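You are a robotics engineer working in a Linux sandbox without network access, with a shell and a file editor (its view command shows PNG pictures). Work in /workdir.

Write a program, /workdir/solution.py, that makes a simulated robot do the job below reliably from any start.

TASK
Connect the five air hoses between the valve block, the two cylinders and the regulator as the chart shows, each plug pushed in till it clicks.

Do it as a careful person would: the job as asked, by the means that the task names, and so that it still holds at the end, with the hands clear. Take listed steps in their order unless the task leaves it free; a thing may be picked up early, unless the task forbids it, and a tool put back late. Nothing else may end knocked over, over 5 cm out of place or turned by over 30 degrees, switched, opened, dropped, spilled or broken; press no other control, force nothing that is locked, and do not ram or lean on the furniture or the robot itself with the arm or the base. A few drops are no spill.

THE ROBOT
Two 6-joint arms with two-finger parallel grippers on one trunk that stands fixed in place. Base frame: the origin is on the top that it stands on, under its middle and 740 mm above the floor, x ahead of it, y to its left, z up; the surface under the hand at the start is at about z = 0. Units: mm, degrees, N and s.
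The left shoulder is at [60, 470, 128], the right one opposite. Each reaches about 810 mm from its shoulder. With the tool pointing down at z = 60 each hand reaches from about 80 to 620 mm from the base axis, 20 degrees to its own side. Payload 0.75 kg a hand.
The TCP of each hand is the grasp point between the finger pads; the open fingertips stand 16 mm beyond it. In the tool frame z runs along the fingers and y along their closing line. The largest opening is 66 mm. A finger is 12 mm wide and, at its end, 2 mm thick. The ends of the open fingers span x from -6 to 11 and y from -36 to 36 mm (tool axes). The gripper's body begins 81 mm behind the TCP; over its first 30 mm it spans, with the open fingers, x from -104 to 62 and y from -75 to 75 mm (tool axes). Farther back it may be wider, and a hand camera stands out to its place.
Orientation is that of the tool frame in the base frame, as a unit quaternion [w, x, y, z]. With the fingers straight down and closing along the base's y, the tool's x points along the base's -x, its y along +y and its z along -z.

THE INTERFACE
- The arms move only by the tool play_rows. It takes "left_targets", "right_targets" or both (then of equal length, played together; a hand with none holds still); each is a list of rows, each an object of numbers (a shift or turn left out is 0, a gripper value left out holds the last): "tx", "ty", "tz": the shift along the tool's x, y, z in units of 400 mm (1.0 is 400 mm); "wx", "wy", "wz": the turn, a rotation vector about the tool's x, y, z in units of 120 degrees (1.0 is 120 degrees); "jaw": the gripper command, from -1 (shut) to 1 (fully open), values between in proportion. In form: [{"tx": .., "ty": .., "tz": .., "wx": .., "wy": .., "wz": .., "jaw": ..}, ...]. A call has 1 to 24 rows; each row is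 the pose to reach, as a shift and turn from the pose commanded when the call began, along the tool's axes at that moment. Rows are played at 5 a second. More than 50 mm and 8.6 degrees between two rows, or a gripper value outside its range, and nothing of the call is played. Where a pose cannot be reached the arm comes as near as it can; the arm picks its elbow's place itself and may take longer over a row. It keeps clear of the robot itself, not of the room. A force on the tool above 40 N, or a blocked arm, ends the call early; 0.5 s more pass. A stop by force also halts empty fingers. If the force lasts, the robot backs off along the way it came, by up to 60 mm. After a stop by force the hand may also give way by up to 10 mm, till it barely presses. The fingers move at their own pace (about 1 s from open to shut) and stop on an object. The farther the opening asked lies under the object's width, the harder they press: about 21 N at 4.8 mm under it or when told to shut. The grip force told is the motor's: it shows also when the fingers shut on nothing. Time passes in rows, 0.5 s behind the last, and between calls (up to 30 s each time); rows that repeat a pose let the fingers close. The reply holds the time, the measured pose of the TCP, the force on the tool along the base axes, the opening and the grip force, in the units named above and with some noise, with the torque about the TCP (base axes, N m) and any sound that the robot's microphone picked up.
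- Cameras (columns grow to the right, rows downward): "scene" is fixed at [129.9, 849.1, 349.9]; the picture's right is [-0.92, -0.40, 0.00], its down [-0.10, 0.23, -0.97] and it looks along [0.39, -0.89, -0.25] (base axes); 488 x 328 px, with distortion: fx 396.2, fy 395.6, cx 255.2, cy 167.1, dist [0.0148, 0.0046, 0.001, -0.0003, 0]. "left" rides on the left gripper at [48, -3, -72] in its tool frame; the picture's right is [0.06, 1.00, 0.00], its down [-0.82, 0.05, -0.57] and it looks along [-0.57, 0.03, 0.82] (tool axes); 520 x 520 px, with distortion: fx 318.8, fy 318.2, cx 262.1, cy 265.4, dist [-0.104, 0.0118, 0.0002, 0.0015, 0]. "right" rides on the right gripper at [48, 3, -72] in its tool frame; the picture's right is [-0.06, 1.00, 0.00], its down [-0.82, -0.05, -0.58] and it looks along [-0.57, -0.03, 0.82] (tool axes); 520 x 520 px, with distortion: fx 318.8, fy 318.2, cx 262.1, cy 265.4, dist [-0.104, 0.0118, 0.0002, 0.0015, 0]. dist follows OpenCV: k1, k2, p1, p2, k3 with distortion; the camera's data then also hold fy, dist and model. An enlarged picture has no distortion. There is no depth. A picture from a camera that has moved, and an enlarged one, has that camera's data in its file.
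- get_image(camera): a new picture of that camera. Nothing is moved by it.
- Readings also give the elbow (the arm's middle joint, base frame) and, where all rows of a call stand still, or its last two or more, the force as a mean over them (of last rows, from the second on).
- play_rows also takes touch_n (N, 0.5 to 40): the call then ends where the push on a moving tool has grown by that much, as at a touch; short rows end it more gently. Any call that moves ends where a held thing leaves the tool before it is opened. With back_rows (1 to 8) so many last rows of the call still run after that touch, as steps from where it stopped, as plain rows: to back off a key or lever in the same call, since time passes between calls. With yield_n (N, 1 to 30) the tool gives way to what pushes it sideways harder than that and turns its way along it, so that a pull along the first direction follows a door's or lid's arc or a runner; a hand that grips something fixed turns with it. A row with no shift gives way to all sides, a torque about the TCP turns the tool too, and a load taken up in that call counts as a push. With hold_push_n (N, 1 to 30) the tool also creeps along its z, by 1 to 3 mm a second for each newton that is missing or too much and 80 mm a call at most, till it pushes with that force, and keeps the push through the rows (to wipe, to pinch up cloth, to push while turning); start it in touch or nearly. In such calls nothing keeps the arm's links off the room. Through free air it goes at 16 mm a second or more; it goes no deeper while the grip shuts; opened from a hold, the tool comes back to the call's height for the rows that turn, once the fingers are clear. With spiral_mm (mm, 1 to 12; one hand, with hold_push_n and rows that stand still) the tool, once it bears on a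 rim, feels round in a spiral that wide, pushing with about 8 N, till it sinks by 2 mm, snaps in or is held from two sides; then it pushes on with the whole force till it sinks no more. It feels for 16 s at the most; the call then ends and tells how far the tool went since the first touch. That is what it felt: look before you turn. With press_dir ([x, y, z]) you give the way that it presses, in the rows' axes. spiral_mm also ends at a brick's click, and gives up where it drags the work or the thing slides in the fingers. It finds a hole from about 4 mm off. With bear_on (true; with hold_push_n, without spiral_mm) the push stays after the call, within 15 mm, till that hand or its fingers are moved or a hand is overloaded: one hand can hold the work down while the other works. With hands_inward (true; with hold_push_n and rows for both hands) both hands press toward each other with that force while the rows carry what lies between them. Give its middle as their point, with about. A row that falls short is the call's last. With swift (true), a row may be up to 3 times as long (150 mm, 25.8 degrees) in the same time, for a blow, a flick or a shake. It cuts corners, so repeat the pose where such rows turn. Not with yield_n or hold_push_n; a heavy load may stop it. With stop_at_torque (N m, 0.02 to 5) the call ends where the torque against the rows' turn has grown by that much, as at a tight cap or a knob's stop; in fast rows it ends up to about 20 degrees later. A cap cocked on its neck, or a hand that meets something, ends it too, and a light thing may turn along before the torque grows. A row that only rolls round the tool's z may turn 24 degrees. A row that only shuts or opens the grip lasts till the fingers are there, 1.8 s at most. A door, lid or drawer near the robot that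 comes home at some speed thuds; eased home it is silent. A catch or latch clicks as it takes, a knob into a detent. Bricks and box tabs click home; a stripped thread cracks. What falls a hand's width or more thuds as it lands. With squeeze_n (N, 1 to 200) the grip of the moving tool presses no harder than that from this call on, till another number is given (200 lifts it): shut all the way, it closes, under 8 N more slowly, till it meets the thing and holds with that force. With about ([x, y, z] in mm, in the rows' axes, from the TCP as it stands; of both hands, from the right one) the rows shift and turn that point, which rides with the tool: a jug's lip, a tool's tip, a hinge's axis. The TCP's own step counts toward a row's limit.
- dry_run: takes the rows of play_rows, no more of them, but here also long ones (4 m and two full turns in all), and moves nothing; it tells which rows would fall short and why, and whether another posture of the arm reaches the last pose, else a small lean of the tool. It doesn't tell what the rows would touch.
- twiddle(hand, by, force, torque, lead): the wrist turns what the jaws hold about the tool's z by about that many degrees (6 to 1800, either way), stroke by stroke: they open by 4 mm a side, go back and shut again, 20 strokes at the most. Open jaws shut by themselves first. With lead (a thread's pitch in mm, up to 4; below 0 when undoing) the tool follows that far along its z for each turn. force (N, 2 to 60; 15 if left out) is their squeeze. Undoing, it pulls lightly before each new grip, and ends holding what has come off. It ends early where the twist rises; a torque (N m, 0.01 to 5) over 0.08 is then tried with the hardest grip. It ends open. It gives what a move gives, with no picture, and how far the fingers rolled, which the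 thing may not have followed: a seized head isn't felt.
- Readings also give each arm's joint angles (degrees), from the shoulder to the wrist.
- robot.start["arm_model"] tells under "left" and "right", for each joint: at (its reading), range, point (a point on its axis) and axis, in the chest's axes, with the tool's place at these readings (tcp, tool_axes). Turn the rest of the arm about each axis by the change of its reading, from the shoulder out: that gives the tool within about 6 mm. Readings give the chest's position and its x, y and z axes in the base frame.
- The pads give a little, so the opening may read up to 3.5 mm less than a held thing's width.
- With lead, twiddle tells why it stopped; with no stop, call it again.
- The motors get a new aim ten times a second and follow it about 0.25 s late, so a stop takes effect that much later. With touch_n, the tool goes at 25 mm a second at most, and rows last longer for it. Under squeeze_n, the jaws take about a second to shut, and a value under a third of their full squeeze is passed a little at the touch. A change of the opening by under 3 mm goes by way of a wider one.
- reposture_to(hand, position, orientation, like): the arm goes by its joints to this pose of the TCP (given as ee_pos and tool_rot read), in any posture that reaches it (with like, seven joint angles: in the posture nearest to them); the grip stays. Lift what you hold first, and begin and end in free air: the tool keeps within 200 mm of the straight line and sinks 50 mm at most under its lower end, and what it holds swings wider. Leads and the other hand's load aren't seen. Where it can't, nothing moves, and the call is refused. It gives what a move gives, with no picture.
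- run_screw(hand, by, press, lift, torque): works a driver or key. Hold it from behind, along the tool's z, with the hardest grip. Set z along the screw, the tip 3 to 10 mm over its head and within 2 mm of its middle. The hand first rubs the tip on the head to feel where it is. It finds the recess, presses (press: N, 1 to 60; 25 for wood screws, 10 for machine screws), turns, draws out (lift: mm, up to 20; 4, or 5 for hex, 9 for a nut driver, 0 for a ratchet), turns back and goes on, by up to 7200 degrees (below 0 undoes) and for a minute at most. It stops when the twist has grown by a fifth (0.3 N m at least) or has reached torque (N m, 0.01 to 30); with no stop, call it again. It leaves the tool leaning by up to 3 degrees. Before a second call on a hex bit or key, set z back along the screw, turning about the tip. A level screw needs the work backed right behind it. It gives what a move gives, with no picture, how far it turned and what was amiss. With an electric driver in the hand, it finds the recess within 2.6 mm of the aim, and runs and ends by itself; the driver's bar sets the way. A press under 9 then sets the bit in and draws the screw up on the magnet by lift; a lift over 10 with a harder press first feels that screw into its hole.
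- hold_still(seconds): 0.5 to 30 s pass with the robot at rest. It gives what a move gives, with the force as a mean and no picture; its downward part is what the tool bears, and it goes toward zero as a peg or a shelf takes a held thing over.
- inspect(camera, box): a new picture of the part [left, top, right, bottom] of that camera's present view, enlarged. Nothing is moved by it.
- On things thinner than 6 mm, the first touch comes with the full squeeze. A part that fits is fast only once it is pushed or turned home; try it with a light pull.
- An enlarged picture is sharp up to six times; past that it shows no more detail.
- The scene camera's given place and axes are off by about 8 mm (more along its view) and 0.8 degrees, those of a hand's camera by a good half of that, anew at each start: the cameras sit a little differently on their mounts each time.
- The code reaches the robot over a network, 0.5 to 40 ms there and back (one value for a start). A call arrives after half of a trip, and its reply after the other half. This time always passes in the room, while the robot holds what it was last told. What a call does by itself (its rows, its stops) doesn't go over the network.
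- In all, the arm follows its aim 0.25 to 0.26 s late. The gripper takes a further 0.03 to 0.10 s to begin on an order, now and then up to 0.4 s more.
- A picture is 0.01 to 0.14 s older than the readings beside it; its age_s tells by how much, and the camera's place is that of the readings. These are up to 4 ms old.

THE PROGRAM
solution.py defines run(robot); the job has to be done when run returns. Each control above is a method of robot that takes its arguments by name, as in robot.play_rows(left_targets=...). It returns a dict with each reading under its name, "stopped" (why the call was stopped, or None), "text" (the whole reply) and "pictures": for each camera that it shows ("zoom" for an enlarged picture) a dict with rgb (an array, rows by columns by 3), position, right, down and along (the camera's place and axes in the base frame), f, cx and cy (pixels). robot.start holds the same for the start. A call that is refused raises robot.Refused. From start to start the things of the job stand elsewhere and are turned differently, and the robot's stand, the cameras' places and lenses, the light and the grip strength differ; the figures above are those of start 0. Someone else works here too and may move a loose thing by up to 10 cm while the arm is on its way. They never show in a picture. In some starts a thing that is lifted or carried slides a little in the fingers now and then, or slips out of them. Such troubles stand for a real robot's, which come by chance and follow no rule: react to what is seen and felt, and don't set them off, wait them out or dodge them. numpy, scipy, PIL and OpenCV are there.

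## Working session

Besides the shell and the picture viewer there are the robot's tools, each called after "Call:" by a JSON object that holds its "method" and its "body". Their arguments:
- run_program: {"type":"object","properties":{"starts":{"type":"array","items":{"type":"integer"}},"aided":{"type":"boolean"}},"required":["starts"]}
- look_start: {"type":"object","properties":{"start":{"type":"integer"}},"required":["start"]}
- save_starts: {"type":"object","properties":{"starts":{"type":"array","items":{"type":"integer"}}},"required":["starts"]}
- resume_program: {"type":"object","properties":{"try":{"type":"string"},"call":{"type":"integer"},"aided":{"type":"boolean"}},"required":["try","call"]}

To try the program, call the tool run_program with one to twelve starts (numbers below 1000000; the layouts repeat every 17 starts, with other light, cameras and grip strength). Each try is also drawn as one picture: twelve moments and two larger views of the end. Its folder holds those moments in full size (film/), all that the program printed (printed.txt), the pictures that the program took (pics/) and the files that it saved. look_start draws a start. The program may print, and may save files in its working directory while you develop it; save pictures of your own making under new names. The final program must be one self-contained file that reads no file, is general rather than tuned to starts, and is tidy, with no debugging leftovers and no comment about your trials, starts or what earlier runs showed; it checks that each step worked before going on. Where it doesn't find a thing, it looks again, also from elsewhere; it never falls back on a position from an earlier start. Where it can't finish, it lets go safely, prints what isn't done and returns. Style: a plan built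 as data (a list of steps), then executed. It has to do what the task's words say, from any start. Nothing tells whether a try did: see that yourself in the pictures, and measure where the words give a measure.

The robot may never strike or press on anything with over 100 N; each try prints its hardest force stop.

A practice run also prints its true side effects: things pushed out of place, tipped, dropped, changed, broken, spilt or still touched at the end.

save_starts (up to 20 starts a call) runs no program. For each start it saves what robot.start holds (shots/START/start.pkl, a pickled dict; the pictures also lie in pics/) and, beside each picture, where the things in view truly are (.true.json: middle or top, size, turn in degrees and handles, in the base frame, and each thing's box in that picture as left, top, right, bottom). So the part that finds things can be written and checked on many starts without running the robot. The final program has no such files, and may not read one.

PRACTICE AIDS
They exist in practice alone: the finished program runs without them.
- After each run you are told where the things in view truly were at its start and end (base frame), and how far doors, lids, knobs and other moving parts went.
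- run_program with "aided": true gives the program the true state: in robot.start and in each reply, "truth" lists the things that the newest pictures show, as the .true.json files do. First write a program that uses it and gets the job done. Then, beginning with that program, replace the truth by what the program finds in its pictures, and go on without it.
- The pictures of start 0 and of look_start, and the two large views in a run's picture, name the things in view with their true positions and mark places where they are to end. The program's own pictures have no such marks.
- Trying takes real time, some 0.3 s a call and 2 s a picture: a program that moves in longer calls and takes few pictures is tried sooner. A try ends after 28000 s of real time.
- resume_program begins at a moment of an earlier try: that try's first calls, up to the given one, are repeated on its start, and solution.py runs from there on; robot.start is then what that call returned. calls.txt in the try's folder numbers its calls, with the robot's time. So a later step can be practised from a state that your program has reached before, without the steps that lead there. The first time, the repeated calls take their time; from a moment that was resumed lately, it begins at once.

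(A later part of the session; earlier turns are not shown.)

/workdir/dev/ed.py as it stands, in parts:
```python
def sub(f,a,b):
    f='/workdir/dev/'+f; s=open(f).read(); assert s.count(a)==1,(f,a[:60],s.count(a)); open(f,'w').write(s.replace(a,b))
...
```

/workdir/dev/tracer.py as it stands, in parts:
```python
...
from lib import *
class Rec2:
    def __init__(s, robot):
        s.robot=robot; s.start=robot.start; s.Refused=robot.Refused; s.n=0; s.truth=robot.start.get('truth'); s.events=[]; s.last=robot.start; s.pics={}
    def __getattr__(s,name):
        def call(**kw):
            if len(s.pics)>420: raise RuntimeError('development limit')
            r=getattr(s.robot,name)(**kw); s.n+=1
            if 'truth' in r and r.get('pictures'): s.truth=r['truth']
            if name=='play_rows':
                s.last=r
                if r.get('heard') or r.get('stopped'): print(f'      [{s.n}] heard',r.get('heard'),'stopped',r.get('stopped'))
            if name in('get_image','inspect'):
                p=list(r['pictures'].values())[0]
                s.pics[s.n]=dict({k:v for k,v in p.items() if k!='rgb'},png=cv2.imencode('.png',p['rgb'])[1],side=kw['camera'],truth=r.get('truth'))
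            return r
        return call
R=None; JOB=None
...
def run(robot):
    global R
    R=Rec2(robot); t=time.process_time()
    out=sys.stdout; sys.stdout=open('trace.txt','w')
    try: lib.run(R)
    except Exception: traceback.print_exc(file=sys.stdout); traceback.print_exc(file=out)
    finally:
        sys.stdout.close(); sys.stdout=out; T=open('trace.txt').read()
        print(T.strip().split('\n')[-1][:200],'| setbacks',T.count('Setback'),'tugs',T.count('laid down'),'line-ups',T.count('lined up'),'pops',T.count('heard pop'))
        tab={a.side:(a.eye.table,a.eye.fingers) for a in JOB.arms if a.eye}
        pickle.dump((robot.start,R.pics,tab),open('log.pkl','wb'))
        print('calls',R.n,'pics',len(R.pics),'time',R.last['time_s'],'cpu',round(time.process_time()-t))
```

```bash
cd /workdir; cat dev/p3_arm.py; cat dev/p5_plan.py
```

```text
# ---------------------------------------------------------------- moving an arm

FULL_OPENING = 66.0
TRAVEL_HEIGHT = 95.0


class Setback(Exception):
    """A step did not work out; it may be tried again."""


def backed(pose, distance):
    """The pose drawn back along the fingers."""
    return Pose(pose.p - pose.R[:, 2] * distance, pose.R)


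def shifted(pose, shift):
    return Pose(pose.p + shift, pose.R)


def raised(pose):
    return backed(pose, max(TRAVEL_HEIGHT - pose.p[2], 0.0) / -pose.R[2, 2])


def steps_between(a, b, millimetres, degrees):
    angle = np.degrees(np.linalg.norm(to_rotvec(a.R.T @ b.R)))
    return int(np.ceil(max(np.linalg.norm(b.p - a.p) / millimetres, angle / degrees, 0.1) - 0.01))


class Arm:
    """One arm, moved in true (calibrated) coordinates.

    `q` holds the joints' measured angles, `goal` where they should be and `aim` what they were told;
    `bias` is what their aims need against the load that the hand now bears.
    """
    # How far friction lets each joint trail its aim, while its angle grows and while it shrinks.
    TRAIL = np.radians([[0.15, 0.42, 0.25, 0.2, 0.2, 0.15], [0.15, 0.85, 0.22, 0.15, 0.15, 0.15]])
    MOST_BIAS = np.radians([0.8, 1.0, 1.0, 1.5, 1.5, 1.5])
    STIFFNESS = np.array([300.0, 300.0, 300.0, 60.0, 100.0, 40.0])  # N m per radian

    def __init__(self, robot, side):
        self.robot, self.side, self.sign = robot, side, SIDES[side]
        self.kinematics = Kinematics(robot.start, side)
        self.chain = self.kinematics.chain
        self.jaw, self.heard, self.held, self.eye, self.parked = 1.0, "", None, None, False
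        self.take(robot.start)
        self.aim, self.goal, self.bias = self.q, self.q, np.zeros(6)

    def take(self, reply):
        self.q = self.chain.inverse(read_pose(reply, self.side))
        self.width = float(reply[self.side + "_grip_width"])
        self.heard += str(reply.get("heard") or "")

    @property
    def pose(self):
        return self.kinematics.tool(self.q)

    @property
    def target(self):
        return self.kinematics.tool(self.goal)

    def strain(self, pose):
        """How awkward a pose is; infinite out of reach, and where the arm would jut out behind or aside."""
        _, lean, elbow, fore, wrist, hand = np.degrees(self.kinematics.joints(pose))
        if not (-14 < lean < 78 and 28 < elbow < 150 and 12 < wrist < 122 and max(abs(fore), abs(hand)) < 160
                and abs(pose.p[1]) < 540):
            return np.inf
        excess = np.array([-lean / 10, (55 - elbow) / 12, (30 - wrist) / 10, (abs(hand) - 110) / 30])
        return np.sum(np.maximum(excess, 0) ** 2)

    def send(self, aims):
        """Plays joint aims as rows."""
        self.parked, way = False, [self.chain.forward(self.aim)]
        for pose in map(self.chain.forward, aims):
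            count = steps_between(way[-1], pose, 45.0, 8.0)
            way += [blend(way[-1], pose, (i + 1) / count) for i in range(count)]
        for first in range(0, len(way) - 1, 24):
            here, rows = way[first], []
            for p, R in way[first + 1:first + 25]:
                values = np.r_[here.R.T @ (p - here.p) / 400, np.degrees(to_rotvec(here.R.T @ R)) / 120, self.jaw]
                rows.append(dict(zip(("tx", "ty", "tz", "wx", "wy", "wz", "jaw"), map(float, values))))
            try:
                reply = self.robot.play_rows(**{self.side + "_targets": rows})
            except self.robot.Refused as refusal:
                self.aim = self.goal = self.chain.inverse(here)
                raise Setback(str(refusal)) from refusal
            self.take(reply)
            if reply["stopped"]:
                self.aim, self.goal, self.bias = self.q, self.q, np.zeros(6)
                raise Setback(reply["stopped"])
        self.aim = aims[-1]

    def way_through(self, poses, step):
        """Joint angles along straight lines through the poses."""
        here, way = self.target, []
        for pose in poses:
            count = steps_between(here, pose, step, 6.0)
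            way += [self.kinematics.joints(blend(here, pose, (i + 1) / count)) for i in range(count)]
            here = pose
        for q in way:
            q[1:3] += max(np.radians(20) - q[2], 0) * np.array([-0.5, 1])  # never quite stretched
        return way

    def aim_for(self, q, before):
        share = np.clip((q - before) / np.radians(0.06), -1, 1)
        return q + self.bias + share * np.where(share > 0, *self.TRAIL)

    def move(self, *poses, step=30.0, rest=0):
        way = self.way_through(poses, step)
        aims = [self.aim_for(q, before) for q, before in zip(way, [self.q] + way)]
        self.goal = way[-1]
        self.send(aims + aims[-1:] * rest)

    def travel(self, pose):
        """Goes to a pose by a way that keeps above the hoses, and comes to rest there."""
        near = np.linalg.norm(pose.p - self.target.p) < 25
        self.bias = np.zeros(6)
        self.move(*([pose] if near else [raised(self.target), raised(pose), pose]), rest=1)
        if steps_between(self.pose, pose, 25.0, 5.0) > 1:
            self.relax()
            raise Setback(f"the {self.side} arm did not get where it was sent")

    def creep(self, pose, step, tolerance, free=0 * UP):
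        """Goes to a pose step by step, making up for what the joints lag; tells how far off it ends.

        Along the direction `free` it may be held back.
        """
        way = self.way_through([pose], step)
        for i, q in enumerate(way + way[-1:] * 4):
            self.goal = q
            self.send([self.aim_for(q, self.q)] * 2)
            off = self.target.p - self.pose.p
            allowed = free * (off @ free)
            lag = q - self.q - np.linalg.solve(self.chain.jacobian(q), np.r_[allowed, 0, 0, 0])
            self.bias = np.clip(self.bias + 0.55 * lag, -self.MOST_BIAS, self.MOST_BIAS)
            if i >= len(way) - 1 and np.linalg.norm(off - allowed) < tolerance:
                break
        return np.linalg.norm(off - allowed)

    def push(self, pose, point, force):
        """Aims beyond a pose by as much as makes the soft joints put a force on a point at the tool."""
        wrench = np.r_[force, np.cross(point - self.pose.p, force)] / 1000
        self.goal = self.kinematics.joints(pose)
        self.send([self.aim_for(self.goal, self.q) + self.chain.jacobian(self.q).T @ wrench / self.STIFFNESS] * 3)

    def relax(self):
        self.goal, self.bias = self.q, np.zeros(6)
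        self.send([self.q] * 2)

    def grip(self, opening, rows=1):
        self.jaw = float(np.clip(2 * opening / FULL_OPENING - 1, -1, 1))
        self.send([self.aim] * rows)

    def park(self):
        if not self.parked:
            self.travel(Pose(np.array([280.0, self.sign * 400.0, 220.0]), tool_axes(0, 0)))
            self.parked = True

    def look(self, box=None):
        if box is None:
            picture = self.robot.get_image(camera=self.side)["pictures"][self.side]
        else:
            picture = self.robot.inspect(camera=self.side, box=list(box))["pictures"]["zoom"]
        return View(picture, self.kinematics)

    def see(self):
        return Sight(self.look(), self.eye)


# ---------------------------------------------------------------- choosing poses

# Boxes round the bench's devices and the chart: (behind the ports' faces, leftward from port 3, up).
BODIES = np.array([[(20, -128, 0), (84, 128, 82)], [(30, -128, 0), (74, 128, 128)],
                   [(20, 165, 0), (72, 330, 82)], [(20, -330, 0), (72, -160, 82)],
                   [(20, -425, 0), (66, -375, 158)], [(8, -422, 75), (66, -378, 125)],
                   [(125, -700, 0), (400, 700, 420)]], float)
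PORT_BOX = np.array([[(0, -12, 33), (20, 12, 57)]])
SEATED_PLUG = np.array([[(-27, -8.5, 36.5), (0, 8.5, 53.5)], [(-42, -5, 40), (0, 5, 50)]])

HOME_DEPTH, LATCHED_DEPTH = 13.3, 11.6  # how far a latched stem is in its port, and the least that it may seem
OPENING = {"sleeve": 26.0, "ferrule": 22.0, "hose": 18.0}
ON_SLEEVE = -2.0  # where the fingers take a plug, from its sleeve's middle
TIP_HEIGHT = 2.0  # of the lowest fingertip over the table
HOVER = 70.0

# Points on the hand, in the tool's frame: where it pinches, the fingers opened for a plug, the body.
PINCH = np.array([2.5, 0.0, 12.0])
FINGERS = np.array([(x, y, z) for z in np.linspace(16, -72, 12)
                    for x in np.linspace(np.interp(z, [-58, 0, 16], [-31, -6.5, -2]),
                                         np.interp(z, [-58, 0, 16], [32, 12.5, 8]), 4)
                    for y in np.linspace(-1, 1, 6) * np.interp(z, [-48, -32, -16, 16], [42, 38, 31, 15])])
BODY = np.array([(x, y, z) for x in np.linspace(-104, 62, 8) for y in np.linspace(-75, 75, 7) for z in (-81, -111)])

Hold = namedtuple("Hold", "kind p axis behind")  # a place to take, so far behind the sleeve's middle
Grasp = namedtuple("Grasp", "arm hold pose")


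class Bench:
    """The bench's place, as the calibration has it, and which of its ports are connected."""

    def __init__(self, calibration):
        self.calibration = calibration
        self.connected = set()

    @property
    def inward(self):
        return heading(self.calibration.bench[2])

    def port(self, name):
        return self.calibration.port(name)

    def seated(self, colour, port, depth=HOME_DEPTH):
        return Plug(colour, self.port(port) + self.inward * (depth - PLUG_TIP), self.inward)

    def open_ports(self, colour):
        return sorted(set(CHART[colour]) - self.connected, key=PORT_ROW.get)

    def local(self, points):
        x, y, yaw = self.calibration.bench
        return (points - [x, y, 0.0]) @ turn(2, np.radians(yaw))

    def place(self, local):
        x, y, yaw = self.calibration.bench
        return np.asarray(local, float) @ turn(2, np.radians(yaw)).T + [x, y, 0.0]

    def gap(self, points, boxes=None):
        """How far each point is from the nearest of some boxes, or else device, port or connected plug."""
        if boxes is None:
            boxes = np.concatenate([BODIES] + [PORT_BOX + [0, y, 0] for y in PORT_ROW.values()]
                                   + [SEATED_PLUG + [0, PORT_ROW[port], 0] for port in self.connected])
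        local = self.local(points)[..., None, :]
        outside = np.maximum(np.maximum(boxes[:, 0] - local, local - boxes[:, 1]), 0)
        return np.sqrt(np.sum(outside ** 2, axis=-1).min(-1))

    def clears(self, pose, margin):
        body = pose.p + BODY @ pose.R.T
        return (min(self.gap(body).min(), body[:, 2].min() - 20) > max(margin, 6)
                and self.gap(pose.p + FINGERS @ pose.R.T).min() > margin)

    def may_lie(self, points):
        return ((self.gap(points) > 3) & (self.local(points)[..., 0] < 50)
                & (points[..., 0] > 110) & (np.abs(points[..., 1]) < 640))

    def in_sight(self, points, camera):
        way = points[:, None] + unit(camera - points)[:, None] * np.arange(10.0, 130, 10)[:, None]
        return self.gap(way, BODIES).min(-1) > 0

    def has_room_for(self, plug):
        """Whether a plug is outside the devices, with its hose leading out in front of them."""
        return self.gap(plug.p + 18 * plug.axis, BODIES) > 0 and self.local(plug.p - 45 * plug.axis)[0] < -12


def cheapest(options, allowed=lambda choice: True):
    """The least costly allowed one of (cost, choice) pairs; (infinity, None) if there is none."""
    possible = sorted((option for option in options if option[0] < np.inf), key=lambda option: option[0])
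    return next((option for option in possible if allowed(option[1])), (np.inf, None))


def grasp_pose(point, axis, pitch, roll, sink):
    """The fingertips on both sides of a point of a plug or hose, `sink` lower where the table allows."""
    R = tool_axes(yaw_of(axis), pitch, roll)
    p = point - R @ PINCH - sink * UP
    return Pose(p + UP * max(TIP_HEIGHT - p[2] - (FINGERS @ R[2]).min(), 0), R)


def plan_grasp(arm, bench, hold):
    """The cost and the pose of the best way to take hold of a plug or hose."""
    axis = -hold.axis if hold.kind != "sleeve" and abs(yaw_of(hold.axis)) > 100 else hold.axis
    tilt, options = angles_of(axis)[1], []
    for pitch in range(10, 56, 5):
        for roll in (0, 6, -6, 12, -12):
            pose = grasp_pose(hold.p, axis, pitch, roll, 4.0 * (hold.kind == "hose"))
            if hold.kind != "sleeve" or 17 < pitch - tilt < 43:
                options.append((arm.strain(pose) + 0.3 * arm.strain(backed(pose, HOVER)) + (roll / 7) ** 2
                                + ((pitch - 30 - 0.7 * tilt) / 8) ** 2, pose))
    return cheapest(options, lambda pose: bench.clears(pose, 2.5))


def holds_along(plug, hose):
    """The places where a plug and its traced hose may be taken, from the sleeve back."""
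    holds = []
    if plug is not None:
        holds += [Hold("sleeve", plug.p + ON_SLEEVE * plug.axis, plug.axis, 0.0),
                  Hold("ferrule", plug.p - 21.5 * plug.axis, plug.axis, 21.5)]
    return holds + [Hold("hose", hose[i], unit(hose[i - 2] - hose[i + 2]), i * TRACE_STEP - FERRULE_END)
                    for i in range(2, min(len(hose) - 2, 24), 2)]


def crowding(clutter, hold):
    """What the things cost that are beside a hold, and a little of that for those above it."""
    width, z = OPENING[hold.kind] + 7, hold.p[2]
    return (25 * clutter.share(hold.p, hold.axis, 18, width, [max(z - 5, HOSE_RADIUS), z + 1, z + 7])
            + 7 * clutter.share(hold.p - 12 * hold.axis, hold.axis, 30, width, z + np.arange(13, 50, 6)))


def in_tool(tool, plug):
    return plug._replace(p=(plug.p - tool.p) @ tool.R, axis=plug.axis @ tool.R)


def in_room(tool, held):
    return held._replace(p=tool.p + tool.R @ held.p, axis=tool.R @ held.axis)


def holding(held, plug, roll):
    """The tool's pose that puts a held plug at the place of `plug`, whose axis is level."""
    side = unit(np.array([0.0, 1.0, 0.0]) - held.axis * held.axis[1]) * -np.sign(held.axis[0])
    frame = np.array([held.axis, side, np.cross(held.axis, side)])
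    R = turn(2, np.radians(yaw_of(plug.axis))) @ turn(0, np.radians(roll)) @ frame
    return Pose(plug.p - R @ held.p, R)


def plan_holding(arm, bench, held, plug, most_roll):
    """The cost and the roll of the best way to hold a plug at a place."""
    rolls = -arm.sign * np.arange(0, most_roll + 1, 6)
    return cheapest([(arm.strain(holding(held, plug, roll)) + (roll / 14) ** 2, roll) for roll in rolls],
                    lambda roll: bench.clears(holding(held, plug, roll), 1.0))


def plan_insertion(arm, bench, held, port):
    return plan_holding(arm, bench, held, bench.seated(held.colour, port), 30)


def plan_view(arm, bench, spot, distance, yaw):
    """The cost and the pose of a steep view of a spot, best from the given heading."""
    options = []
    for turned in range(-60, 61, 20):
        for pitch in (-12, 0, 10, 20, 30, 40):
            for roll in (-24, -12, 0, 12, 24):
                R = tool_axes(turned, pitch, -arm.sign * roll)
                pose = Pose(spot - R @ [-0.1 * distance, 0.0, distance], R)
                if pose.p[0] > 170 and bench.local(pose.p)[0] < -20:
                    options.append((arm.strain(pose) + (pitch / 15) ** 2 + (roll / 12) ** 2
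                                    + (wrap(turned - yaw) / 30) ** 2, pose))
    return cheapest(options, lambda pose: bench.clears(pose, 20))


def plan_clear_place(arm, bench, hold, port, clutter, least):
    """A free place for the held part of a hose, such that its plug faces the bench in the open."""
    yaw = yaw_of(hold.axis)
    axis = heading(yaw - np.clip(wrap(yaw - yaw_of(bench.inward)), -50, 50) * 0.8)
    ahead, heights = min(hold.behind, 60.0), np.arange(HOSE_RADIUS, 50, 7)
    best, options = bench.port(port) - 110 * bench.inward, []
    for distance in np.arange(least, 140.0, 22.0):
        for way in direction(np.arange(0.0, 360.0, 22.5), 0.0):
            after = np.r_[hold.p[:2], hold.p[2] if hold.p[2] < LYING_HEIGHT else LYING_HEIGHT] + distance * way + 2 * UP
            plug = after + ahead * axis
            if bench.local(plug)[0] < -65 and after[0] > 200:
                options.append((10 * clutter.share(plug, axis, 50, 50, heights) + distance / 200
                                + 3 * clutter.share((hold.p + after) / 2, way, distance, 20, heights[:3])
                                + np.linalg.norm(plug - best) / 250 + 0.4 * way @ hold.axis,
                                arm.held._replace(p=after, axis=axis)))
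    return cheapest(options, lambda place: plan_holding(arm, bench, arm.held, place, 12)[0] < np.inf)[1]
```

View /workdir/runs/015_start15/film.png

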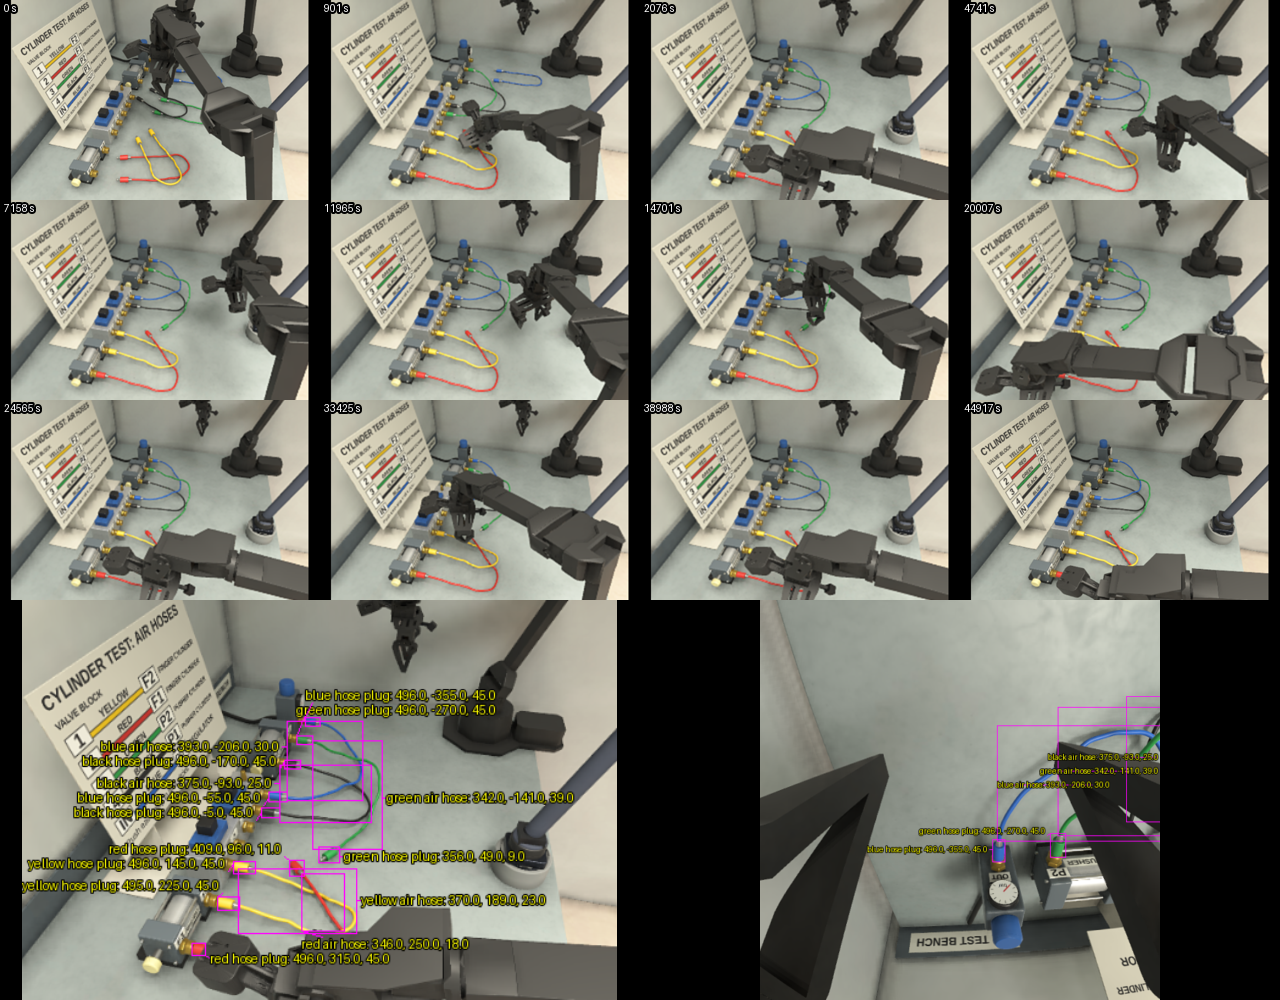

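```bash
cd /workdir; grep -n "crept\|lined up\|heard\|Setback\|laid down\|held" runs/015_start15/trace.txt | awk -F'[][]' '1' | sed -n 1,400p | grep -E "\[(3[89][0-9]|4[0-9][0-9]|5[0-7][0-9])\]|Setback|lined" | cut -c1-330 | sed -n 7,45p; sed -n '484,503p' runs/015_start15/calls.txt
```

```text
197:  lined up F1 roll -0.0 elbow 112 bench [508.91  48.2    0.48]
198:    [383] crept [-2.1, 1.0, -2.6] [-0.6, 0.1, -0.8] [0.1, -0.5, -0.6] [0.2, 0.3, -0.4] [0.5, -0.2, 0.2] bias [0.0, 0.0, -0.4, 0.6, 0.1, -0.2]
199:    [385] crept [0.4, -0.8, -0.1] [-0.7, 0.3, -0.2] bias [0.0, -0.1, -0.2, 0.8, -0.1, -0.3]
203:      [389] heard snap stopped None
214:    [410] crept [-2.7, -0.6, 0.2] [-1.7, -1.4, -0.7] bias [0.3, 0.2, -0.2, 0.2, 0.1, -0.0]
215:    [418] crept [-5.8, -7.3, 0.6] [-6.4, -8.9, 4.2] [-3.9, -11.3, 8.7] [-3.9, -11.3, 0.6] [-3.9, -10.7, 2.2] [-5.1, -9.5, 0.7] [-4.5, -9.6, 1.2] bias [0.8, 0.9, 0.3, 0.1, 0.3, -0.7]
216:Setback with the red hose: something keeps the fingers from the red plug
224:    [441] crept [-5.6, 3.6, -1.1] [-3.4, 1.7, -3.4] [-3.3, 1.5, -3.7] [-3.3, 0.7, -4.0] [-3.2, -0.3, -4.5] [-3.1, -0.6, -4.1] bias [-0.7, 1.0, -1.0, 1.2, 1.5, -1.5]
225:    [449] crept [-5.1, -1.3, -4.0] [-5.2, -0.7, -3.1] [-4.4, -1.2, -1.4] [-4.0, -1.7, -1.5] [-4.0, -1.9, -1.7] [-3.9, -1.8, -1.7] [-3.2, -1.7, -1.5] bias [0.1, 1.0, -1.0, 1.3, 1.5, -1.5]
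228:+ [455] laid down 404,196
236:    [474] crept [-6.0, 3.4, -1.6] [-3.9, 3.7, -3.0] [-4.0, 3.7, -4.6] [-5.2, 2.1, -4.5] [-5.1, 1.9, -4.4] [-4.7, 2.0, -4.3] bias [-0.6, 1.0, -1.0, 1.4, 1.5, -1.5]
237:    [482] crept [-4.9, 2.4, -3.4] [-5.5, 2.4, -4.5] [-5.7, 1.1, -1.5] [-4.7, 0.2, -1.5] [-4.5, 0.1, -1.5] [-4.4, 0.2, -1.5] [-4.0, -0.0, -1.6] bias [-0.3, 1.0, -1.0, 1.5, 1.5, -1.5]
240:  [488] held [-3.6, 0.1, 13.2] 24.8 was [-3.1, 1.9, 13.0] 26.0 share 0.98 room red [446.9, 100.7, 42.7] [-5.5, 2.6] true [447.0, 98.0, 43.0] -6 tilt 92
241:  lined up 2 roll -0.0 elbow 77 bench [508.91  48.21   0.48]
242:    [496] crept [-8.9, 5.5, -3.2] [-9.2, 7.3, -5.3] [-9.6, 6.5, -5.7] [-10.2, 5.5, -5.3] [-8.5, 5.7, -4.7] [-7.9, 5.5, -4.7] [-8.7, 5.2, -5.3] [-7.7, 5.4, -5.0] bias [0.4, 1.0, -1.0, -0.5, 1.5, -1.5]
243:Setback with the red hose: something holds the hand back from port 2
244:+ [501] laid down 428,103
252:    [520] crept [-9.7, 6.4, -0.7] [-8.9, 6.4, -5.0] [-8.7, 6.9, -5.8] [-7.6, 7.0, -5.3] [-8.4, 5.9, -5.3] [-8.3, 6.8, -5.7] bias [0.0, 1.0, -1.0, 0.1, 1.5, -1.5]
253:    [528] crept [-6.8, 7.9, -5.1] [-8.8, 7.4, -5.1] [-9.6, 6.6, -2.7] [-9.2, 5.3, -2.8] [-8.3, 5.2, -2.7] [-8.1, 5.3, -2.7] [-7.5, 5.6, -2.7] bias [0.3, 1.0, -1.0, 0.1, 1.5, -1.5]
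254:Setback with the red hose: something keeps the fingers from the red plug
262:    [551] crept [-10.2, 7.0, -0.5] [-8.0, 6.4, -4.8] [-7.9, 6.0, -4.6] [-7.7, 6.7, -5.0] [-6.8, 6.3, -4.2] [-7.7, 6.1, -4.5] bias [-0.0, 1.0, -1.0, 0.8, 1.5, -1.5]
263:    [559] crept [-8.0, 7.5, -4.9] [-8.3, 8.1, -4.7] [-7.8, 7.0, -3.2] [-7.3, 6.3, -3.1] [-6.8, 5.9, -3.1] [-6.9, 6.0, -3.3] [-6.9, 5.8, -3.3] bias [-0.0, 1.0, -1.0, 0.6, 1.5, -1.5]
264:Setback with the red hose: something keeps the fingers from the red plug
274:Setback with the red hose: something keeps the fingers from the red plug
284:Setback with the red hose: something keeps the fingers from the red plug
294:Setback with the red hose: something keeps the fingers from the red plug
304:Setback with the red hose: something keeps the fingers from the red plug
314:Setback with the red hose: something keeps the fingers from the red plug
324:Setback with the red hose: something keeps the fingers from the red plug
337:  lined up OUT roll 0.0 elbow 114 bench [508.87  48.18   0.48]
370:  lined up IN roll 6.0 elbow 64 bench [508.87  48.18   0.48]
392:Setback: something keeps the fingers from the green plug
403:Setback with the green hose: something keeps the fingers from the green plug
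413:Setback with the green hose: something keeps the fingers from the green plug
423:Setback with the green hose: something keeps the fingers from the green plug
433:Setback with the green hose: something keeps the fingers from the green plug
464:Setback with the green hose: something keeps the fingers from the green plug
486:Setback with the green hose: something keeps the fingers from the green plug
589:Setback with the green hose: no loose green plug is in sight
484 669.0 s play_rows
485 670.6 s play_rows
486 672.3 s play_rows
487 672.3 s get_image
488 672.5 s inspect
489 675.0 s play_rows
490 676.0 s play_rows
491 676.9 s play_rows
492 677.8 s play_rows
493 678.7 s play_rows
494 679.7 s play_rows
495 680.6 s play_rows
496 681.5 s play_rows
497 684.5 s play_rows
498 685.6 s play_rows
499 686.7 s play_rows
500 687.6 s play_rows
501 688.8 s play_rows
502 691.4 s play_rows
503 691.4 s get_image
```

```bash
cd /workdir; cat dev/p1_geom.py
```

```text
"""Connects the five air hoses of the cylinder test bench as its chart shows."""
from collections import namedtuple
from itertools import combinations

import cv2
import numpy as np
from scipy.spatial.transform import Rotation

# ---------------------------------------------------------------- the things of the job (mm)

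# The chart, in the usual order of work; each hose goes to its outer port first.
CHART = {"black": ("P1", "4"), "green": ("P2", "3"), "red": ("F1", "2"), "yellow": ("F2", "1"), "blue": ("OUT", "IN")}
LAST_PORT = "IN"  # its hose has to be laid across two others
# The ports stand in one row on the bench: each one's place along it, leftward from port 3.
PORT_ROW = {"F1": 270.0, "F2": 180.0, "1": 100.0, "2": 50.0, "3": 0.0, "4": -50.0,
            "IN": -100.0, "P1": -215.0, "P2": -315.0, "OUT": -400.0}
PORT_HEIGHT = 45.0
HOLE_WIDTH = 8.0
HOSE_LENGTH = 486.0  # from one plug's ferrule to the front of the other's sleeve

SIDES = {"left": 1.0, "right": -1.0}
UP = np.array([0.0, 0.0, 1.0])


def colour_of(port):
    return next(colour for colour in CHART if port in CHART[colour])


# ---------------------------------------------------------------- geometry

Pose = namedtuple("Pose", "p R")


def unit(v):
    return v / np.linalg.norm(v, axis=-1, keepdims=True)


def turn(axis, angle):
    """Rotation matrices about the x, y or z axis (0, 1, 2) by angles in radians."""
    angle = np.asarray(angle, float)
    i, j = (axis + 1) % 3, (axis + 2) % 3
    R = np.zeros(angle.shape + (3, 3))
    R[..., axis, axis] = 1.0
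    R[..., i, i] = R[..., j, j] = np.cos(angle)
    R[..., j, i] = np.sin(angle)
    R[..., i, j] = -R[..., j, i]
    return R


def from_rotvec(v):
    return cv2.Rodrigues(np.asarray(v, float))[0]


def to_rotvec(R):
    return Rotation.from_matrix(R).as_rotvec()


def tool_axes(yaw, pitch, roll=0.0):
    """Fingers down, leaning ahead by pitch, rolled about the heading, which is yaw (degrees)."""
    yaw, pitch, roll = np.radians([yaw, pitch, roll])
    return turn(2, yaw) @ turn(0, roll) @ turn(1, np.pi - pitch)


def heading(yaw):
    return np.array([np.cos(np.radians(yaw)), np.sin(np.radians(yaw)), 0.0])


def yaw_of(v):
    return float(np.degrees(np.arctan2(v[1], v[0])))


def wrap(degrees):
    return (degrees + 180.0) % 360.0 - 180.0


def blend(a, b, share):
    return Pose(a.p + (b.p - a.p) * share, a.R @ from_rotvec(to_rotvec(a.R.T @ b.R) * share))


def robust_fit(residuals, x, step, rounds, priors=0, first_scale=30.0):
    """Gauss-Newton with outliers fading out; the first `priors` residuals always count fully."""
    x = np.array(x, float)
    for i in range(rounds):
        r = residuals(x)
        J = np.array([residuals(x + d) - r for d in np.eye(len(x)) * step]).T / step
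        weight = 1.0 / (1.0 + (r / max(2.5, first_scale * 0.5 ** i)) ** 2)
        weight[:priors] = 1.0
        x -= np.linalg.solve(J.T @ (J * weight[:, None]), J.T @ (weight * r))
    return x


class Chain:
    """The ideal arm: a turning shoulder, two links in a plane and a ball wrist."""

    def __init__(self, start, side):
        model = start["arm_model"][side]
        points = np.array(model["point"])
        self.shoulder = points[1] + np.array(start["chest position"])
        self.upper = np.linalg.norm(points[3] - points[1])
        self.fore = np.linalg.norm(points[5] - points[3])
        self.hand = np.linalg.norm(np.array(model["tcp"]) - points[5])

    def forward(self, q):
        upper = turn(2, q[..., 0]) @ turn(1, q[..., 1])
        fore = upper @ turn(1, q[..., 2])
        R = fore @ turn(2, q[..., 3]) @ turn(1, q[..., 4]) @ turn(2, q[..., 5])
        reach = upper[..., 2] * self.upper + fore[..., 2] * self.fore + R[..., 2] * self.hand
        return Pose(self.shoulder + reach, R)

    def inverse(self, pose):
        """Joint angles for a pose; out of reach, those of the arm stretched toward it."""
        wrist = pose.p - pose.R[:, 2] * self.hand - self.shoulder
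        span, a, b = np.linalg.norm(wrist), self.upper, self.fore
        swing = np.arctan2(wrist[1], wrist[0])
        elbow = np.arccos(np.clip((span ** 2 - a * a - b * b) / (2 * a * b), -1, 1))
        lean = np.arccos(wrist[2] / span) - np.arctan2(b * np.sin(elbow), a + b * np.cos(elbow))
        W = (turn(2, swing) @ turn(1, lean + elbow)).T @ pose.R
        return np.array([swing, lean, elbow, np.arctan2(W[1, 2], W[0, 2]),
                         np.arccos(np.clip(W[2, 2], -1, 1)), np.arctan2(W[2, 1], -W[2, 0])])

    def jacobian(self, q):
        swung = turn(2, q[0])
        upper = swung @ turn(1, q[1])
        fore = upper @ turn(1, q[2])
        rolled = fore @ turn(2, q[3])
        hand = rolled @ turn(1, q[4])
        elbow = upper[:, 2] * self.upper
        wrist = elbow + fore[:, 2] * self.fore
        axes = np.array([UP, swung[:, 1], swung[:, 1], fore[:, 2], rolled[:, 1], hand[:, 2]])
        points = np.array([0 * UP, 0 * UP, elbow, wrist, wrist, wrist])
        return np.vstack([np.cross(axes, wrist + hand[:, 2] * self.hand - points).T, axes.T])


def given_camera_pose(picture):
    u, _, vt = np.linalg.svd(np.array([picture[k] for k in ("right", "down", "along")], float).T)
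    return Pose(np.array(picture["position"], float), u @ vt)


def read_pose(reply, side):
    w, x, y, z = reply[side + "_tool_rot"]
    return Pose(np.array(reply[side + "_ee_pos"], float), Rotation.from_quat([x, y, z, w]).as_matrix())


class Kinematics:
    """Maps the motors' angles to where the tool and its camera truly are.

    `error` holds the joints' zero errors, the shift and tilt of the arm's foot, and the shift
    and tilt of the camera on its mount (mm and degrees); SPREAD is how large they may be.
    """
    SPREAD = np.array([0.8, 0.8, 0.8, 3.0, 3.0, 3.0] + [6.0, 4.0, 3.0] + [0.4] * 3 + [5.0] * 3 + [0.5] * 3)

    def __init__(self, start, side):
        self.chain = Chain(start, side)
        tool, camera = read_pose(start, side), given_camera_pose(start["pictures"][side])
        self.mount = Pose(tool.R.T @ (camera.p - tool.p), tool.R.T @ camera.R)
        self.error = np.zeros(18)

    def tool(self, q, error=None):
        error = self.error if error is None else error
        p, R = self.chain.forward(q + np.radians(error[:6]))
        tilt, foot = from_rotvec(np.radians(error[9:12])), self.chain.shoulder
        return Pose((p - foot) @ tilt.T + foot + error[6:9], tilt @ R)

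    def joints(self, pose):
        tilt, foot = from_rotvec(np.radians(self.error[9:12])), self.chain.shoulder
        ideal = Pose((pose.p - foot - self.error[6:9]) @ tilt + foot, tilt.T @ pose.R)
        return self.chain.inverse(ideal) - np.radians(self.error[:6])

    def camera_on_tool(self, error=None):
        error = self.error if error is None else error
        return Pose(self.mount.p + error[12:15], from_rotvec(np.radians(error[15:])) @ self.mount.R)

    def camera(self, q, error=None):
        tool, mount = self.tool(q, error), self.camera_on_tool(error)
        return Pose(tool.p + tool.R @ mount.p, tool.R @ mount.R)

    def joints_of_picture(self, picture):
        camera = given_camera_pose(picture)
        R = camera.R @ self.mount.R.T
        return self.chain.inverse(Pose(camera.p - R @ self.mount.p, R))


class View:
    """A hand camera's picture, placed in the room by the arm's present calibration."""

    def __init__(self, picture, kinematics):
        self.rgb = picture["rgb"]
        self.kinematics = kinematics
        self.q = kinematics.joints_of_picture(picture)
        self.focal = np.array([picture["f"], picture.get("fy", picture["f"])], float)
        self.centre = np.array([picture["cx"], picture["cy"]], float)
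        self.dist = np.array(picture.get("dist", np.zeros(5)), float)
        self.place()

    def place(self):
        self.pose = self.kinematics.camera(self.q)
        self.tool = self.kinematics.tool(self.q)

    def distorted(self, n):
        k1, k2, p1, p2, k3 = self.dist
        x, y = n[..., 0], n[..., 1]
        r2 = np.minimum(x * x + y * y, 2.5)
        radial = 1 + r2 * (k1 + r2 * (k2 + r2 * k3))
        return np.stack([x * radial + 2 * p1 * x * y + p2 * (r2 + 2 * x * x),
                         y * radial + p1 * (r2 + 2 * y * y) + 2 * p2 * x * y], -1)

    def slopes(self, pixels):
        """The undistorted x/z and y/z of the pixels' rays, in the camera's own axes."""
        seen = (np.asarray(pixels, float) - self.centre) / self.focal
        n = seen.copy()
        for _ in range(12):
            n += seen - self.distorted(n)
        return n

    def rays(self, pixels):
        n = self.slopes(pixels)
        return np.concatenate([n, np.ones(n.shape[:-1] + (1,))], -1) @ self.pose.R.T

    def on_level(self, pixels, z):
        rays = self.rays(pixels)
        return self.pose.p + rays * ((z - self.pose.p[2]) / np.minimum(rays[..., 2:], -1e-3))

    def depth(self, points):
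        return (points - self.pose.p) @ self.pose.R[:, 2]

    def project(self, points):
        X = (points - self.pose.p) @ self.pose.R
        return self.distorted(X[..., :2] / np.maximum(X[..., 2:], 1.0)) * self.focal + self.centre

    def contains(self, pixels, margin=1.0):
        size = np.array(self.rgb.shape[1::-1])
        return np.all((pixels >= margin) & (pixels <= size - 1 - margin), axis=-1)


def sample(image, pixels):
    """The image's values at sub-pixel places; not-a-number outside it."""
    flat = pixels.reshape(-1, 2).astype(np.float32)
    padded = np.concatenate([flat, np.zeros((1024 - len(flat) % 1024, 2), np.float32)]).reshape(-1, 1024, 2)
    values = cv2.remap(image, padded, None, cv2.INTER_LINEAR, borderValue=[np.nan] * 3)
    return values.reshape(padded.size // 2, -1)[:len(flat)].reshape(pixels.shape[:-1] + image.shape[2:])
```

```bash
cd /workdir; grep -n "stopped stop\|stopped [a-z]" runs/015_start15/trace.txt | grep -v "stopped None" | cut -c1-700 | head -5; sed -n 205,232p runs/015_start15/trace.txt | cut -c1-260; ls runs; ls runs/015_start15/pics | wc -l; python3 - <<'P'
import pickle
s=pickle.load(open('/workdir/shots/15/start.pkl','rb'))
print(s.keys()); print(s['text'][:1500])
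P
```

```text
381:      [867] heard None stopped stopped in row 9 (right hand): the force on the tool passed its limit at 48 N (the readings are from after the stop); the commanded pose is now the measured one
382:A view is left out: stopped in row 9 (right hand): the force on the tool passed its limit at 48 N (the readings are from after the stop); the commanded pose is now the measured one
    [390] press 12.0 depth 13.6 err [-1.4, 0.4, -0.2] [-0.3, -0.2, -0.1] F [-15.3, 4.8, -1.2] w 15.5
The red plug clicked into port F1.
  [397] view red [468.1, 215.6, 8.4] [-5.3, -0.1] 0.86
  [400] view red [468.6, 215.6, 8.2] [-6.1, -0.2] 0.73
  [404] view red [468.3, 215.8, 8.4] [-5.2, -0.2] 0.91
#[404] red 468,216,8 -5,-1
  crowd [(0, np.float32(1.2)), (22, np.float32(1.3)), (36, np.float32(1.5)), (48, np.float32(1.5)), (60, np.float32(1.6)), (72, np.float32(2.6)), (84, np.float32(3.9))] hose z 8,9,9,9,9,10
+ >2 L sleeve0 c1.2 p40
  aimed shift [1.9, -0.6, 0.2]
    [410] crept [-2.7, -0.6, 0.2] [-1.7, -1.4, -0.7] bias [0.3, 0.2, -0.2, 0.2, 0.1, -0.0]
    [418] crept [-5.8, -7.3, 0.6] [-6.4, -8.9, 4.2] [-3.9, -11.3, 8.7] [-3.9, -11.3, 0.6] [-3.9, -10.7, 2.2] [-5.1, -9.5, 0.7] [-4.5, -9.6, 1.2] bias [0.8, 0.9, 0.3, 0.1, 0.3, -0.7]
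Setback with the red hose: something keeps the fingers from the red plug
  [424] view red [480.5, 203.6, 8.5] [-15.1, 0.0] 0.86
  [427] view red [480.0, 203.7, 8.3] [-15.5, -0.1] 0.86
  [431] view red [480.0, 204.1, 8.3] [-15.4, -0.2] 0.91
#[431] red 480,204,8 -15,-0
  crowd [(0, np.float32(0.1)), (22, np.float32(0.3)), (36, np.float32(0.6)), (48, np.float32(1.1)), (60, np.float32(1.6)), (72, np.float32(2.6)), (84, np.float32(4.3))] hose z 8,9,9,9,9
+ >2 L hose36 c0.6 p25
  aimed shift [0.0, 0.0, 0.0]
    [441] crept [-5.6, 3.6, -1.1] [-3.4, 1.7, -3.4] [-3.3, 1.5, -3.7] [-3.3, 0.7, -4.0] [-3.2, -0.3, -4.5] [-3.1, -0.6, -4.1] bias [-0.7, 1.0, -1.0, 1.2, 1.5, -1.5]
    [449] crept [-5.1, -1.3, -4.0] [-5.2, -0.7, -3.1] [-4.4, -1.2, -1.4] [-4.0, -1.7, -1.5] [-4.0, -1.9, -1.7] [-3.9, -1.8, -1.7] [-3.2, -1.7, -1.5] bias [0.1, 1.0, -1.0, 1.3, 1.5, -1.5]
  [449] before shut err [-3.2, -1.7, -1.5] [0.2, -0.7, -2.7] F [-7.3, 1.9, 6.5] w 17.9 z 18.4
  [450] shut err [-2.4, -2.3, -1.6] [0.2, -1.0, -3.3] F [-5.7, 0.6, 5.6] w 4.5 30.0
+ [455] laid down 404,196
  [457] view red [445.7, 187.8, 8.5] [-22.1, -0.0] 0.86
  [460] view red [445.2, 187.8, 8.3] [-22.6, -0.1] 0.86
  [464] view red [445.6, 188.2, 8.3] [-22.3, -0.2] 0.95
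#[464] red 446,188,8 -22,-0
002_start1
003_start0
004_start0
004_start1
004_start2
005_start2
006_start1
007_start1
009_start1
010_start1
011_start1
012_start1
013_start0
013_start13
013_start15
013_start9
014_start0
014_start10
014_start2
014_start3
014_start4
014_start5
014_start6
014_start7
014_start8
014_start9
015_start15
428
dict_keys(['stopped', 'text', 'time_s', 'left_ee_pos', 'left_tool_rot', 'left_force', 'left_moment', 'left_grip_width', 'left_finger_force', 'left_joint angles', 'left_elbow', 'right_ee_pos', 'right_tool_rot', 'right_force', 'right_moment', 'right_grip_width', 'right_finger_force', 'right_joint angles', 'right_elbow', 'chest position', 'chest axes', 'pictures', 'arm_model'])
time_s: 0.0
left_ee_pos: [333.1, 115.6, 264.7]
left_tool_rot: [-0.005, 0.003, 1.0, 0.006]
left_force: [-0.7, 0.1, 0.2]
left_moment: [-0.03, -0.03, -0.03]
left_grip_width: 66.0
left_finger_force: 0.0
left_joint angles: [52.4, 20.4, 0.0, 54.9, 0.1, 105.7, 52.0]
left_elbow: [157.5, 342.1, 389.7]
right_ee_pos: [322.1, -143.8, 265.6]
right_tool_rot: [-0.003, -0.003, 1.0, -0.005]
right_force: [0.0, 0.6, -0.2]
right_moment: [0.0, 0.01, 0.02]
right_grip_width: 65.9
right_finger_force: 0.0
right_joint angles: [51.3, 13.3, 0.0, 65.4, 0.0, 102.1, 50.9]
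right_elbow: [138.6, -370.0, 406.1]
chest position: [-0.0, -0.2, 128.1]
chest axes: [[1.0, 0.0, 0.0], [0.0, 1.0, 0.0], [0.0, 0.0, 1.0]]
```

```bash
cd /workdir/dev; cat ed.py lib.py; python3 - <<'P'
from ed import *
sub('tracer.py',"""            if len(s.pics)>420: raise RuntimeError('development limit')
""","""            if len(s.pics)>520 or s.n>LIMIT or time.time()-T0>2400: raise RuntimeError('development limit')
""")
sub('tracer.py',"class Rec2:","LIMIT=470; T0=time.time()\nclass Rec2:")
sub('tracer.py',"""                s.last=r
""","""                s.last=r
                extra=[l for l in r['text'].split('\\n') if l.strip() and not l.startswith(('left_','right_','chest','time_s','truth'))]
                s.events.append((s.n,kw,extra,{k:v for k,v in r.items() if k.startswith(('left_','right_'))}))
""")
sub('tracer.py',"        print('calls'","        pickle.dump(R.events,open('events.pkl','wb'))\n        print('calls'")
P
cat ../solution.py
```

```text
def sub(f,a,b):
    f='/workdir/dev/'+f; s=open(f).read(); assert s.count(a)==1,(f,a[:60],s.count(a)); open(f,'w').write(s.replace(a,b))
def cut(f,a,b,new):
    """replaces from the start of a up to the start of b"""
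    f='/workdir/dev/'+f; s=open(f).read(); assert s.count(a)==1,(f,a,s.count(a)); i=s.index(a); j=len(s) if b is None else s.index(b,i+1); open(f,'w').write(s[:i]+new+s[j:])
import glob, pickle, time, os
for _f in sorted(glob.glob('/workdir/dev/p[0-9]_*.py')):
    exec(compile(open(_f).read(), _f, 'exec'))
np.set_printoptions(suppress=True, linewidth=200, precision=2)
class Rec:
    """wraps the robot and records every call"""
    def __init__(s, robot):
        s.robot = robot; s.start = robot.start; s.Refused = robot.Refused; s.log = [('start', {}, robot.start)]; s.truth = robot.start.get('truth')
    def __getattr__(s, name):
        def call(**kw):
            r = getattr(s.robot, name)(**kw)
            s.log.append((name, kw, r))
            if 'truth' in r: s.truth = r['truth']
            return r
        return call
    def save(s, extra=None):
        pickle.dump((s.log, extra), open('log.pkl', 'wb'))
import sys; sys.path.insert(0,'/workdir/dev')
from tracer import run
```

Call:
{"method": "run_program", "body": {"starts": [15], "aided": true}}

```text
start 15: the program ran to its end; ended at 658 s after 471 calls; force stops 0; side effects: wa red b is still touched; picture: runs/016_start15/film.png
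truly, at the start (base frame, mm): red air hose middle [326.0, 220.0, 4.0]; red hose plug middle [433.0, 295.0, 9.0], turned -77.0 degrees; red hose plug middle [463.0, 216.0, 9.0], turned -73.0 degrees; yellow air hose middle [333.0, 206.0, 9.0]; yellow hose plug middle [435.0, 135.0, 9.0], turned -144.0 degrees; yellow hose plug middle [399.0, 86.0, 9.0], turned -138.0 degrees; green air hose middle [272.0, -54.0, 4.0]; green hose plug middle [403.0, -24.0, 9.0], turned -95.0 degrees; green hose plug middle [395.0, -107.0, 9.0], turned -95.0 degrees; black air hose middle [368.0, -70.0, 11.0]; black hose plug middle [501.0, -91.0, 9.0], turned -119.0 degrees; black hose plug middle [460.0, -164.0, 8.0], turned -119.0 degrees; blue air hose middle [242.0, -307.0, 4.0]; blue hose plug middle [368.0, -261.0, 9.0], turned -88.0 degrees; blue hose plug middle [371.0, -345.0, 9.0], turned -88.0 degrees; hose chart middle [692.0, 5.0, 197.0], turned -91.0 degrees
truly, at the end (base frame, mm): red air hose middle [366.0, 215.0, 24.0]; red hose plug middle [496.0, 315.0, 45.0], turned -90.0 degrees; red hose plug middle [467.0, 96.0, 44.0], turned -90.0 degrees; yellow air hose middle [371.0, 182.0, 22.0]; yellow hose plug middle [495.0, 225.0, 44.0], turned -91.0 degrees; yellow hose plug middle [496.0, 145.0, 45.0], turned -90.0 degrees; green air hose middle [395.0, -112.0, 36.0]; green hose plug middle [496.0, 44.0, 45.0], turned -88.0 degrees; green hose plug middle [496.0, -270.0, 45.0], turned -91.0 degrees; black air hose middle [375.0, -93.0, 25.0]; black hose plug middle [496.0, -5.0, 45.0], turned -89.0 degrees; black hose plug middle [496.0, -170.0, 45.0], turned -90.0 degrees; blue air hose middle [242.0, -307.0, 4.0]; blue hose plug middle [368.0, -261.0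, 9.0], turned -88.0 degrees; blue hose plug middle [371.0, -345.0, 9.0], turned -88.0 degrees; hose chart middle [692.0, 5.0, 197.0], turned -91.0 degrees
Traceback (most recent call last):
  File "/workdir/dev/tracer.py", line 92, in run
    try: lib.run(R)
         ~~~~~~~^^^
  File "/workdir/dev/p6_job.py", line 458, in run
    execute(job, job.plan())
    ~~~~~~~^^^^^^^^^^^^^^^^^
  File "/workdir/dev/p6_job.py", line 447, in execute
    step(job, *arguments)
    ~~~~^^^^^^^^^^^^^^^^^
  File "/workdir/dev/p6_job.py", line 381, in connect
    self.connect_next(colour, waiting[0])
    ~~~~~~~~~~~~~~~~~^^^^^^^^^^^^^^^^^^^^
  File "/workdir/dev/p6_job.py", line 354, in connect_next
    self.insert(grasp.arm, port)
    ~~~~~~~~~~~^^^^^^^^^^^^^^^^^
  File "/workdir/dev/p6_job.py", line 321, in insert
    if arm.creep(self.at_port(arm, port, -3.0, roll, offset), 6.3, 0.8) > 3.0:
       ~~~~~~~~~^^^^^^^^^^^^^^^^^^^^^^^^^^^^^^^^^^^^^^^^^^^^^^^^^^^^^^^
  File "/workdir/dev/tracer.py", line 37, in g
    r=f(*a,**k); after(r,*a,**k); return r
  File "/workdir/dev/p3_arm.py", line 132, in creep
    self.send([self.aim_for(q, self.q)] * 2)
    ~~~~~~~~~^^^^^^^^^^^^^^^^^^^^^^^^^^^^^^^
  File "/workdir/dev/tracer.py", line 37, in g
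    r=f(*a,**k); after(r,*a,**k); return r
  File "/workdir/dev/p3_arm.py", line 84, in send
    reply = self.robot.play_rows(**{self.side + "_targets": rows})
  File "/workdir/dev/tracer.py", line 12, in call
    if len(s.pics)>520 or s.n>LIMIT or time.time()-T0>2400: raise RuntimeError('development limit')
                                                            ^^^^^^^^^^^^^^^^^^^^^^^^^^^^^^^^^^^^^^^
RuntimeError: development limit
RuntimeError: development limit | setbacks 1 tugs 2 line-ups 8 pops 0
calls 471 pics 100 time 657.9 cpu 179
```

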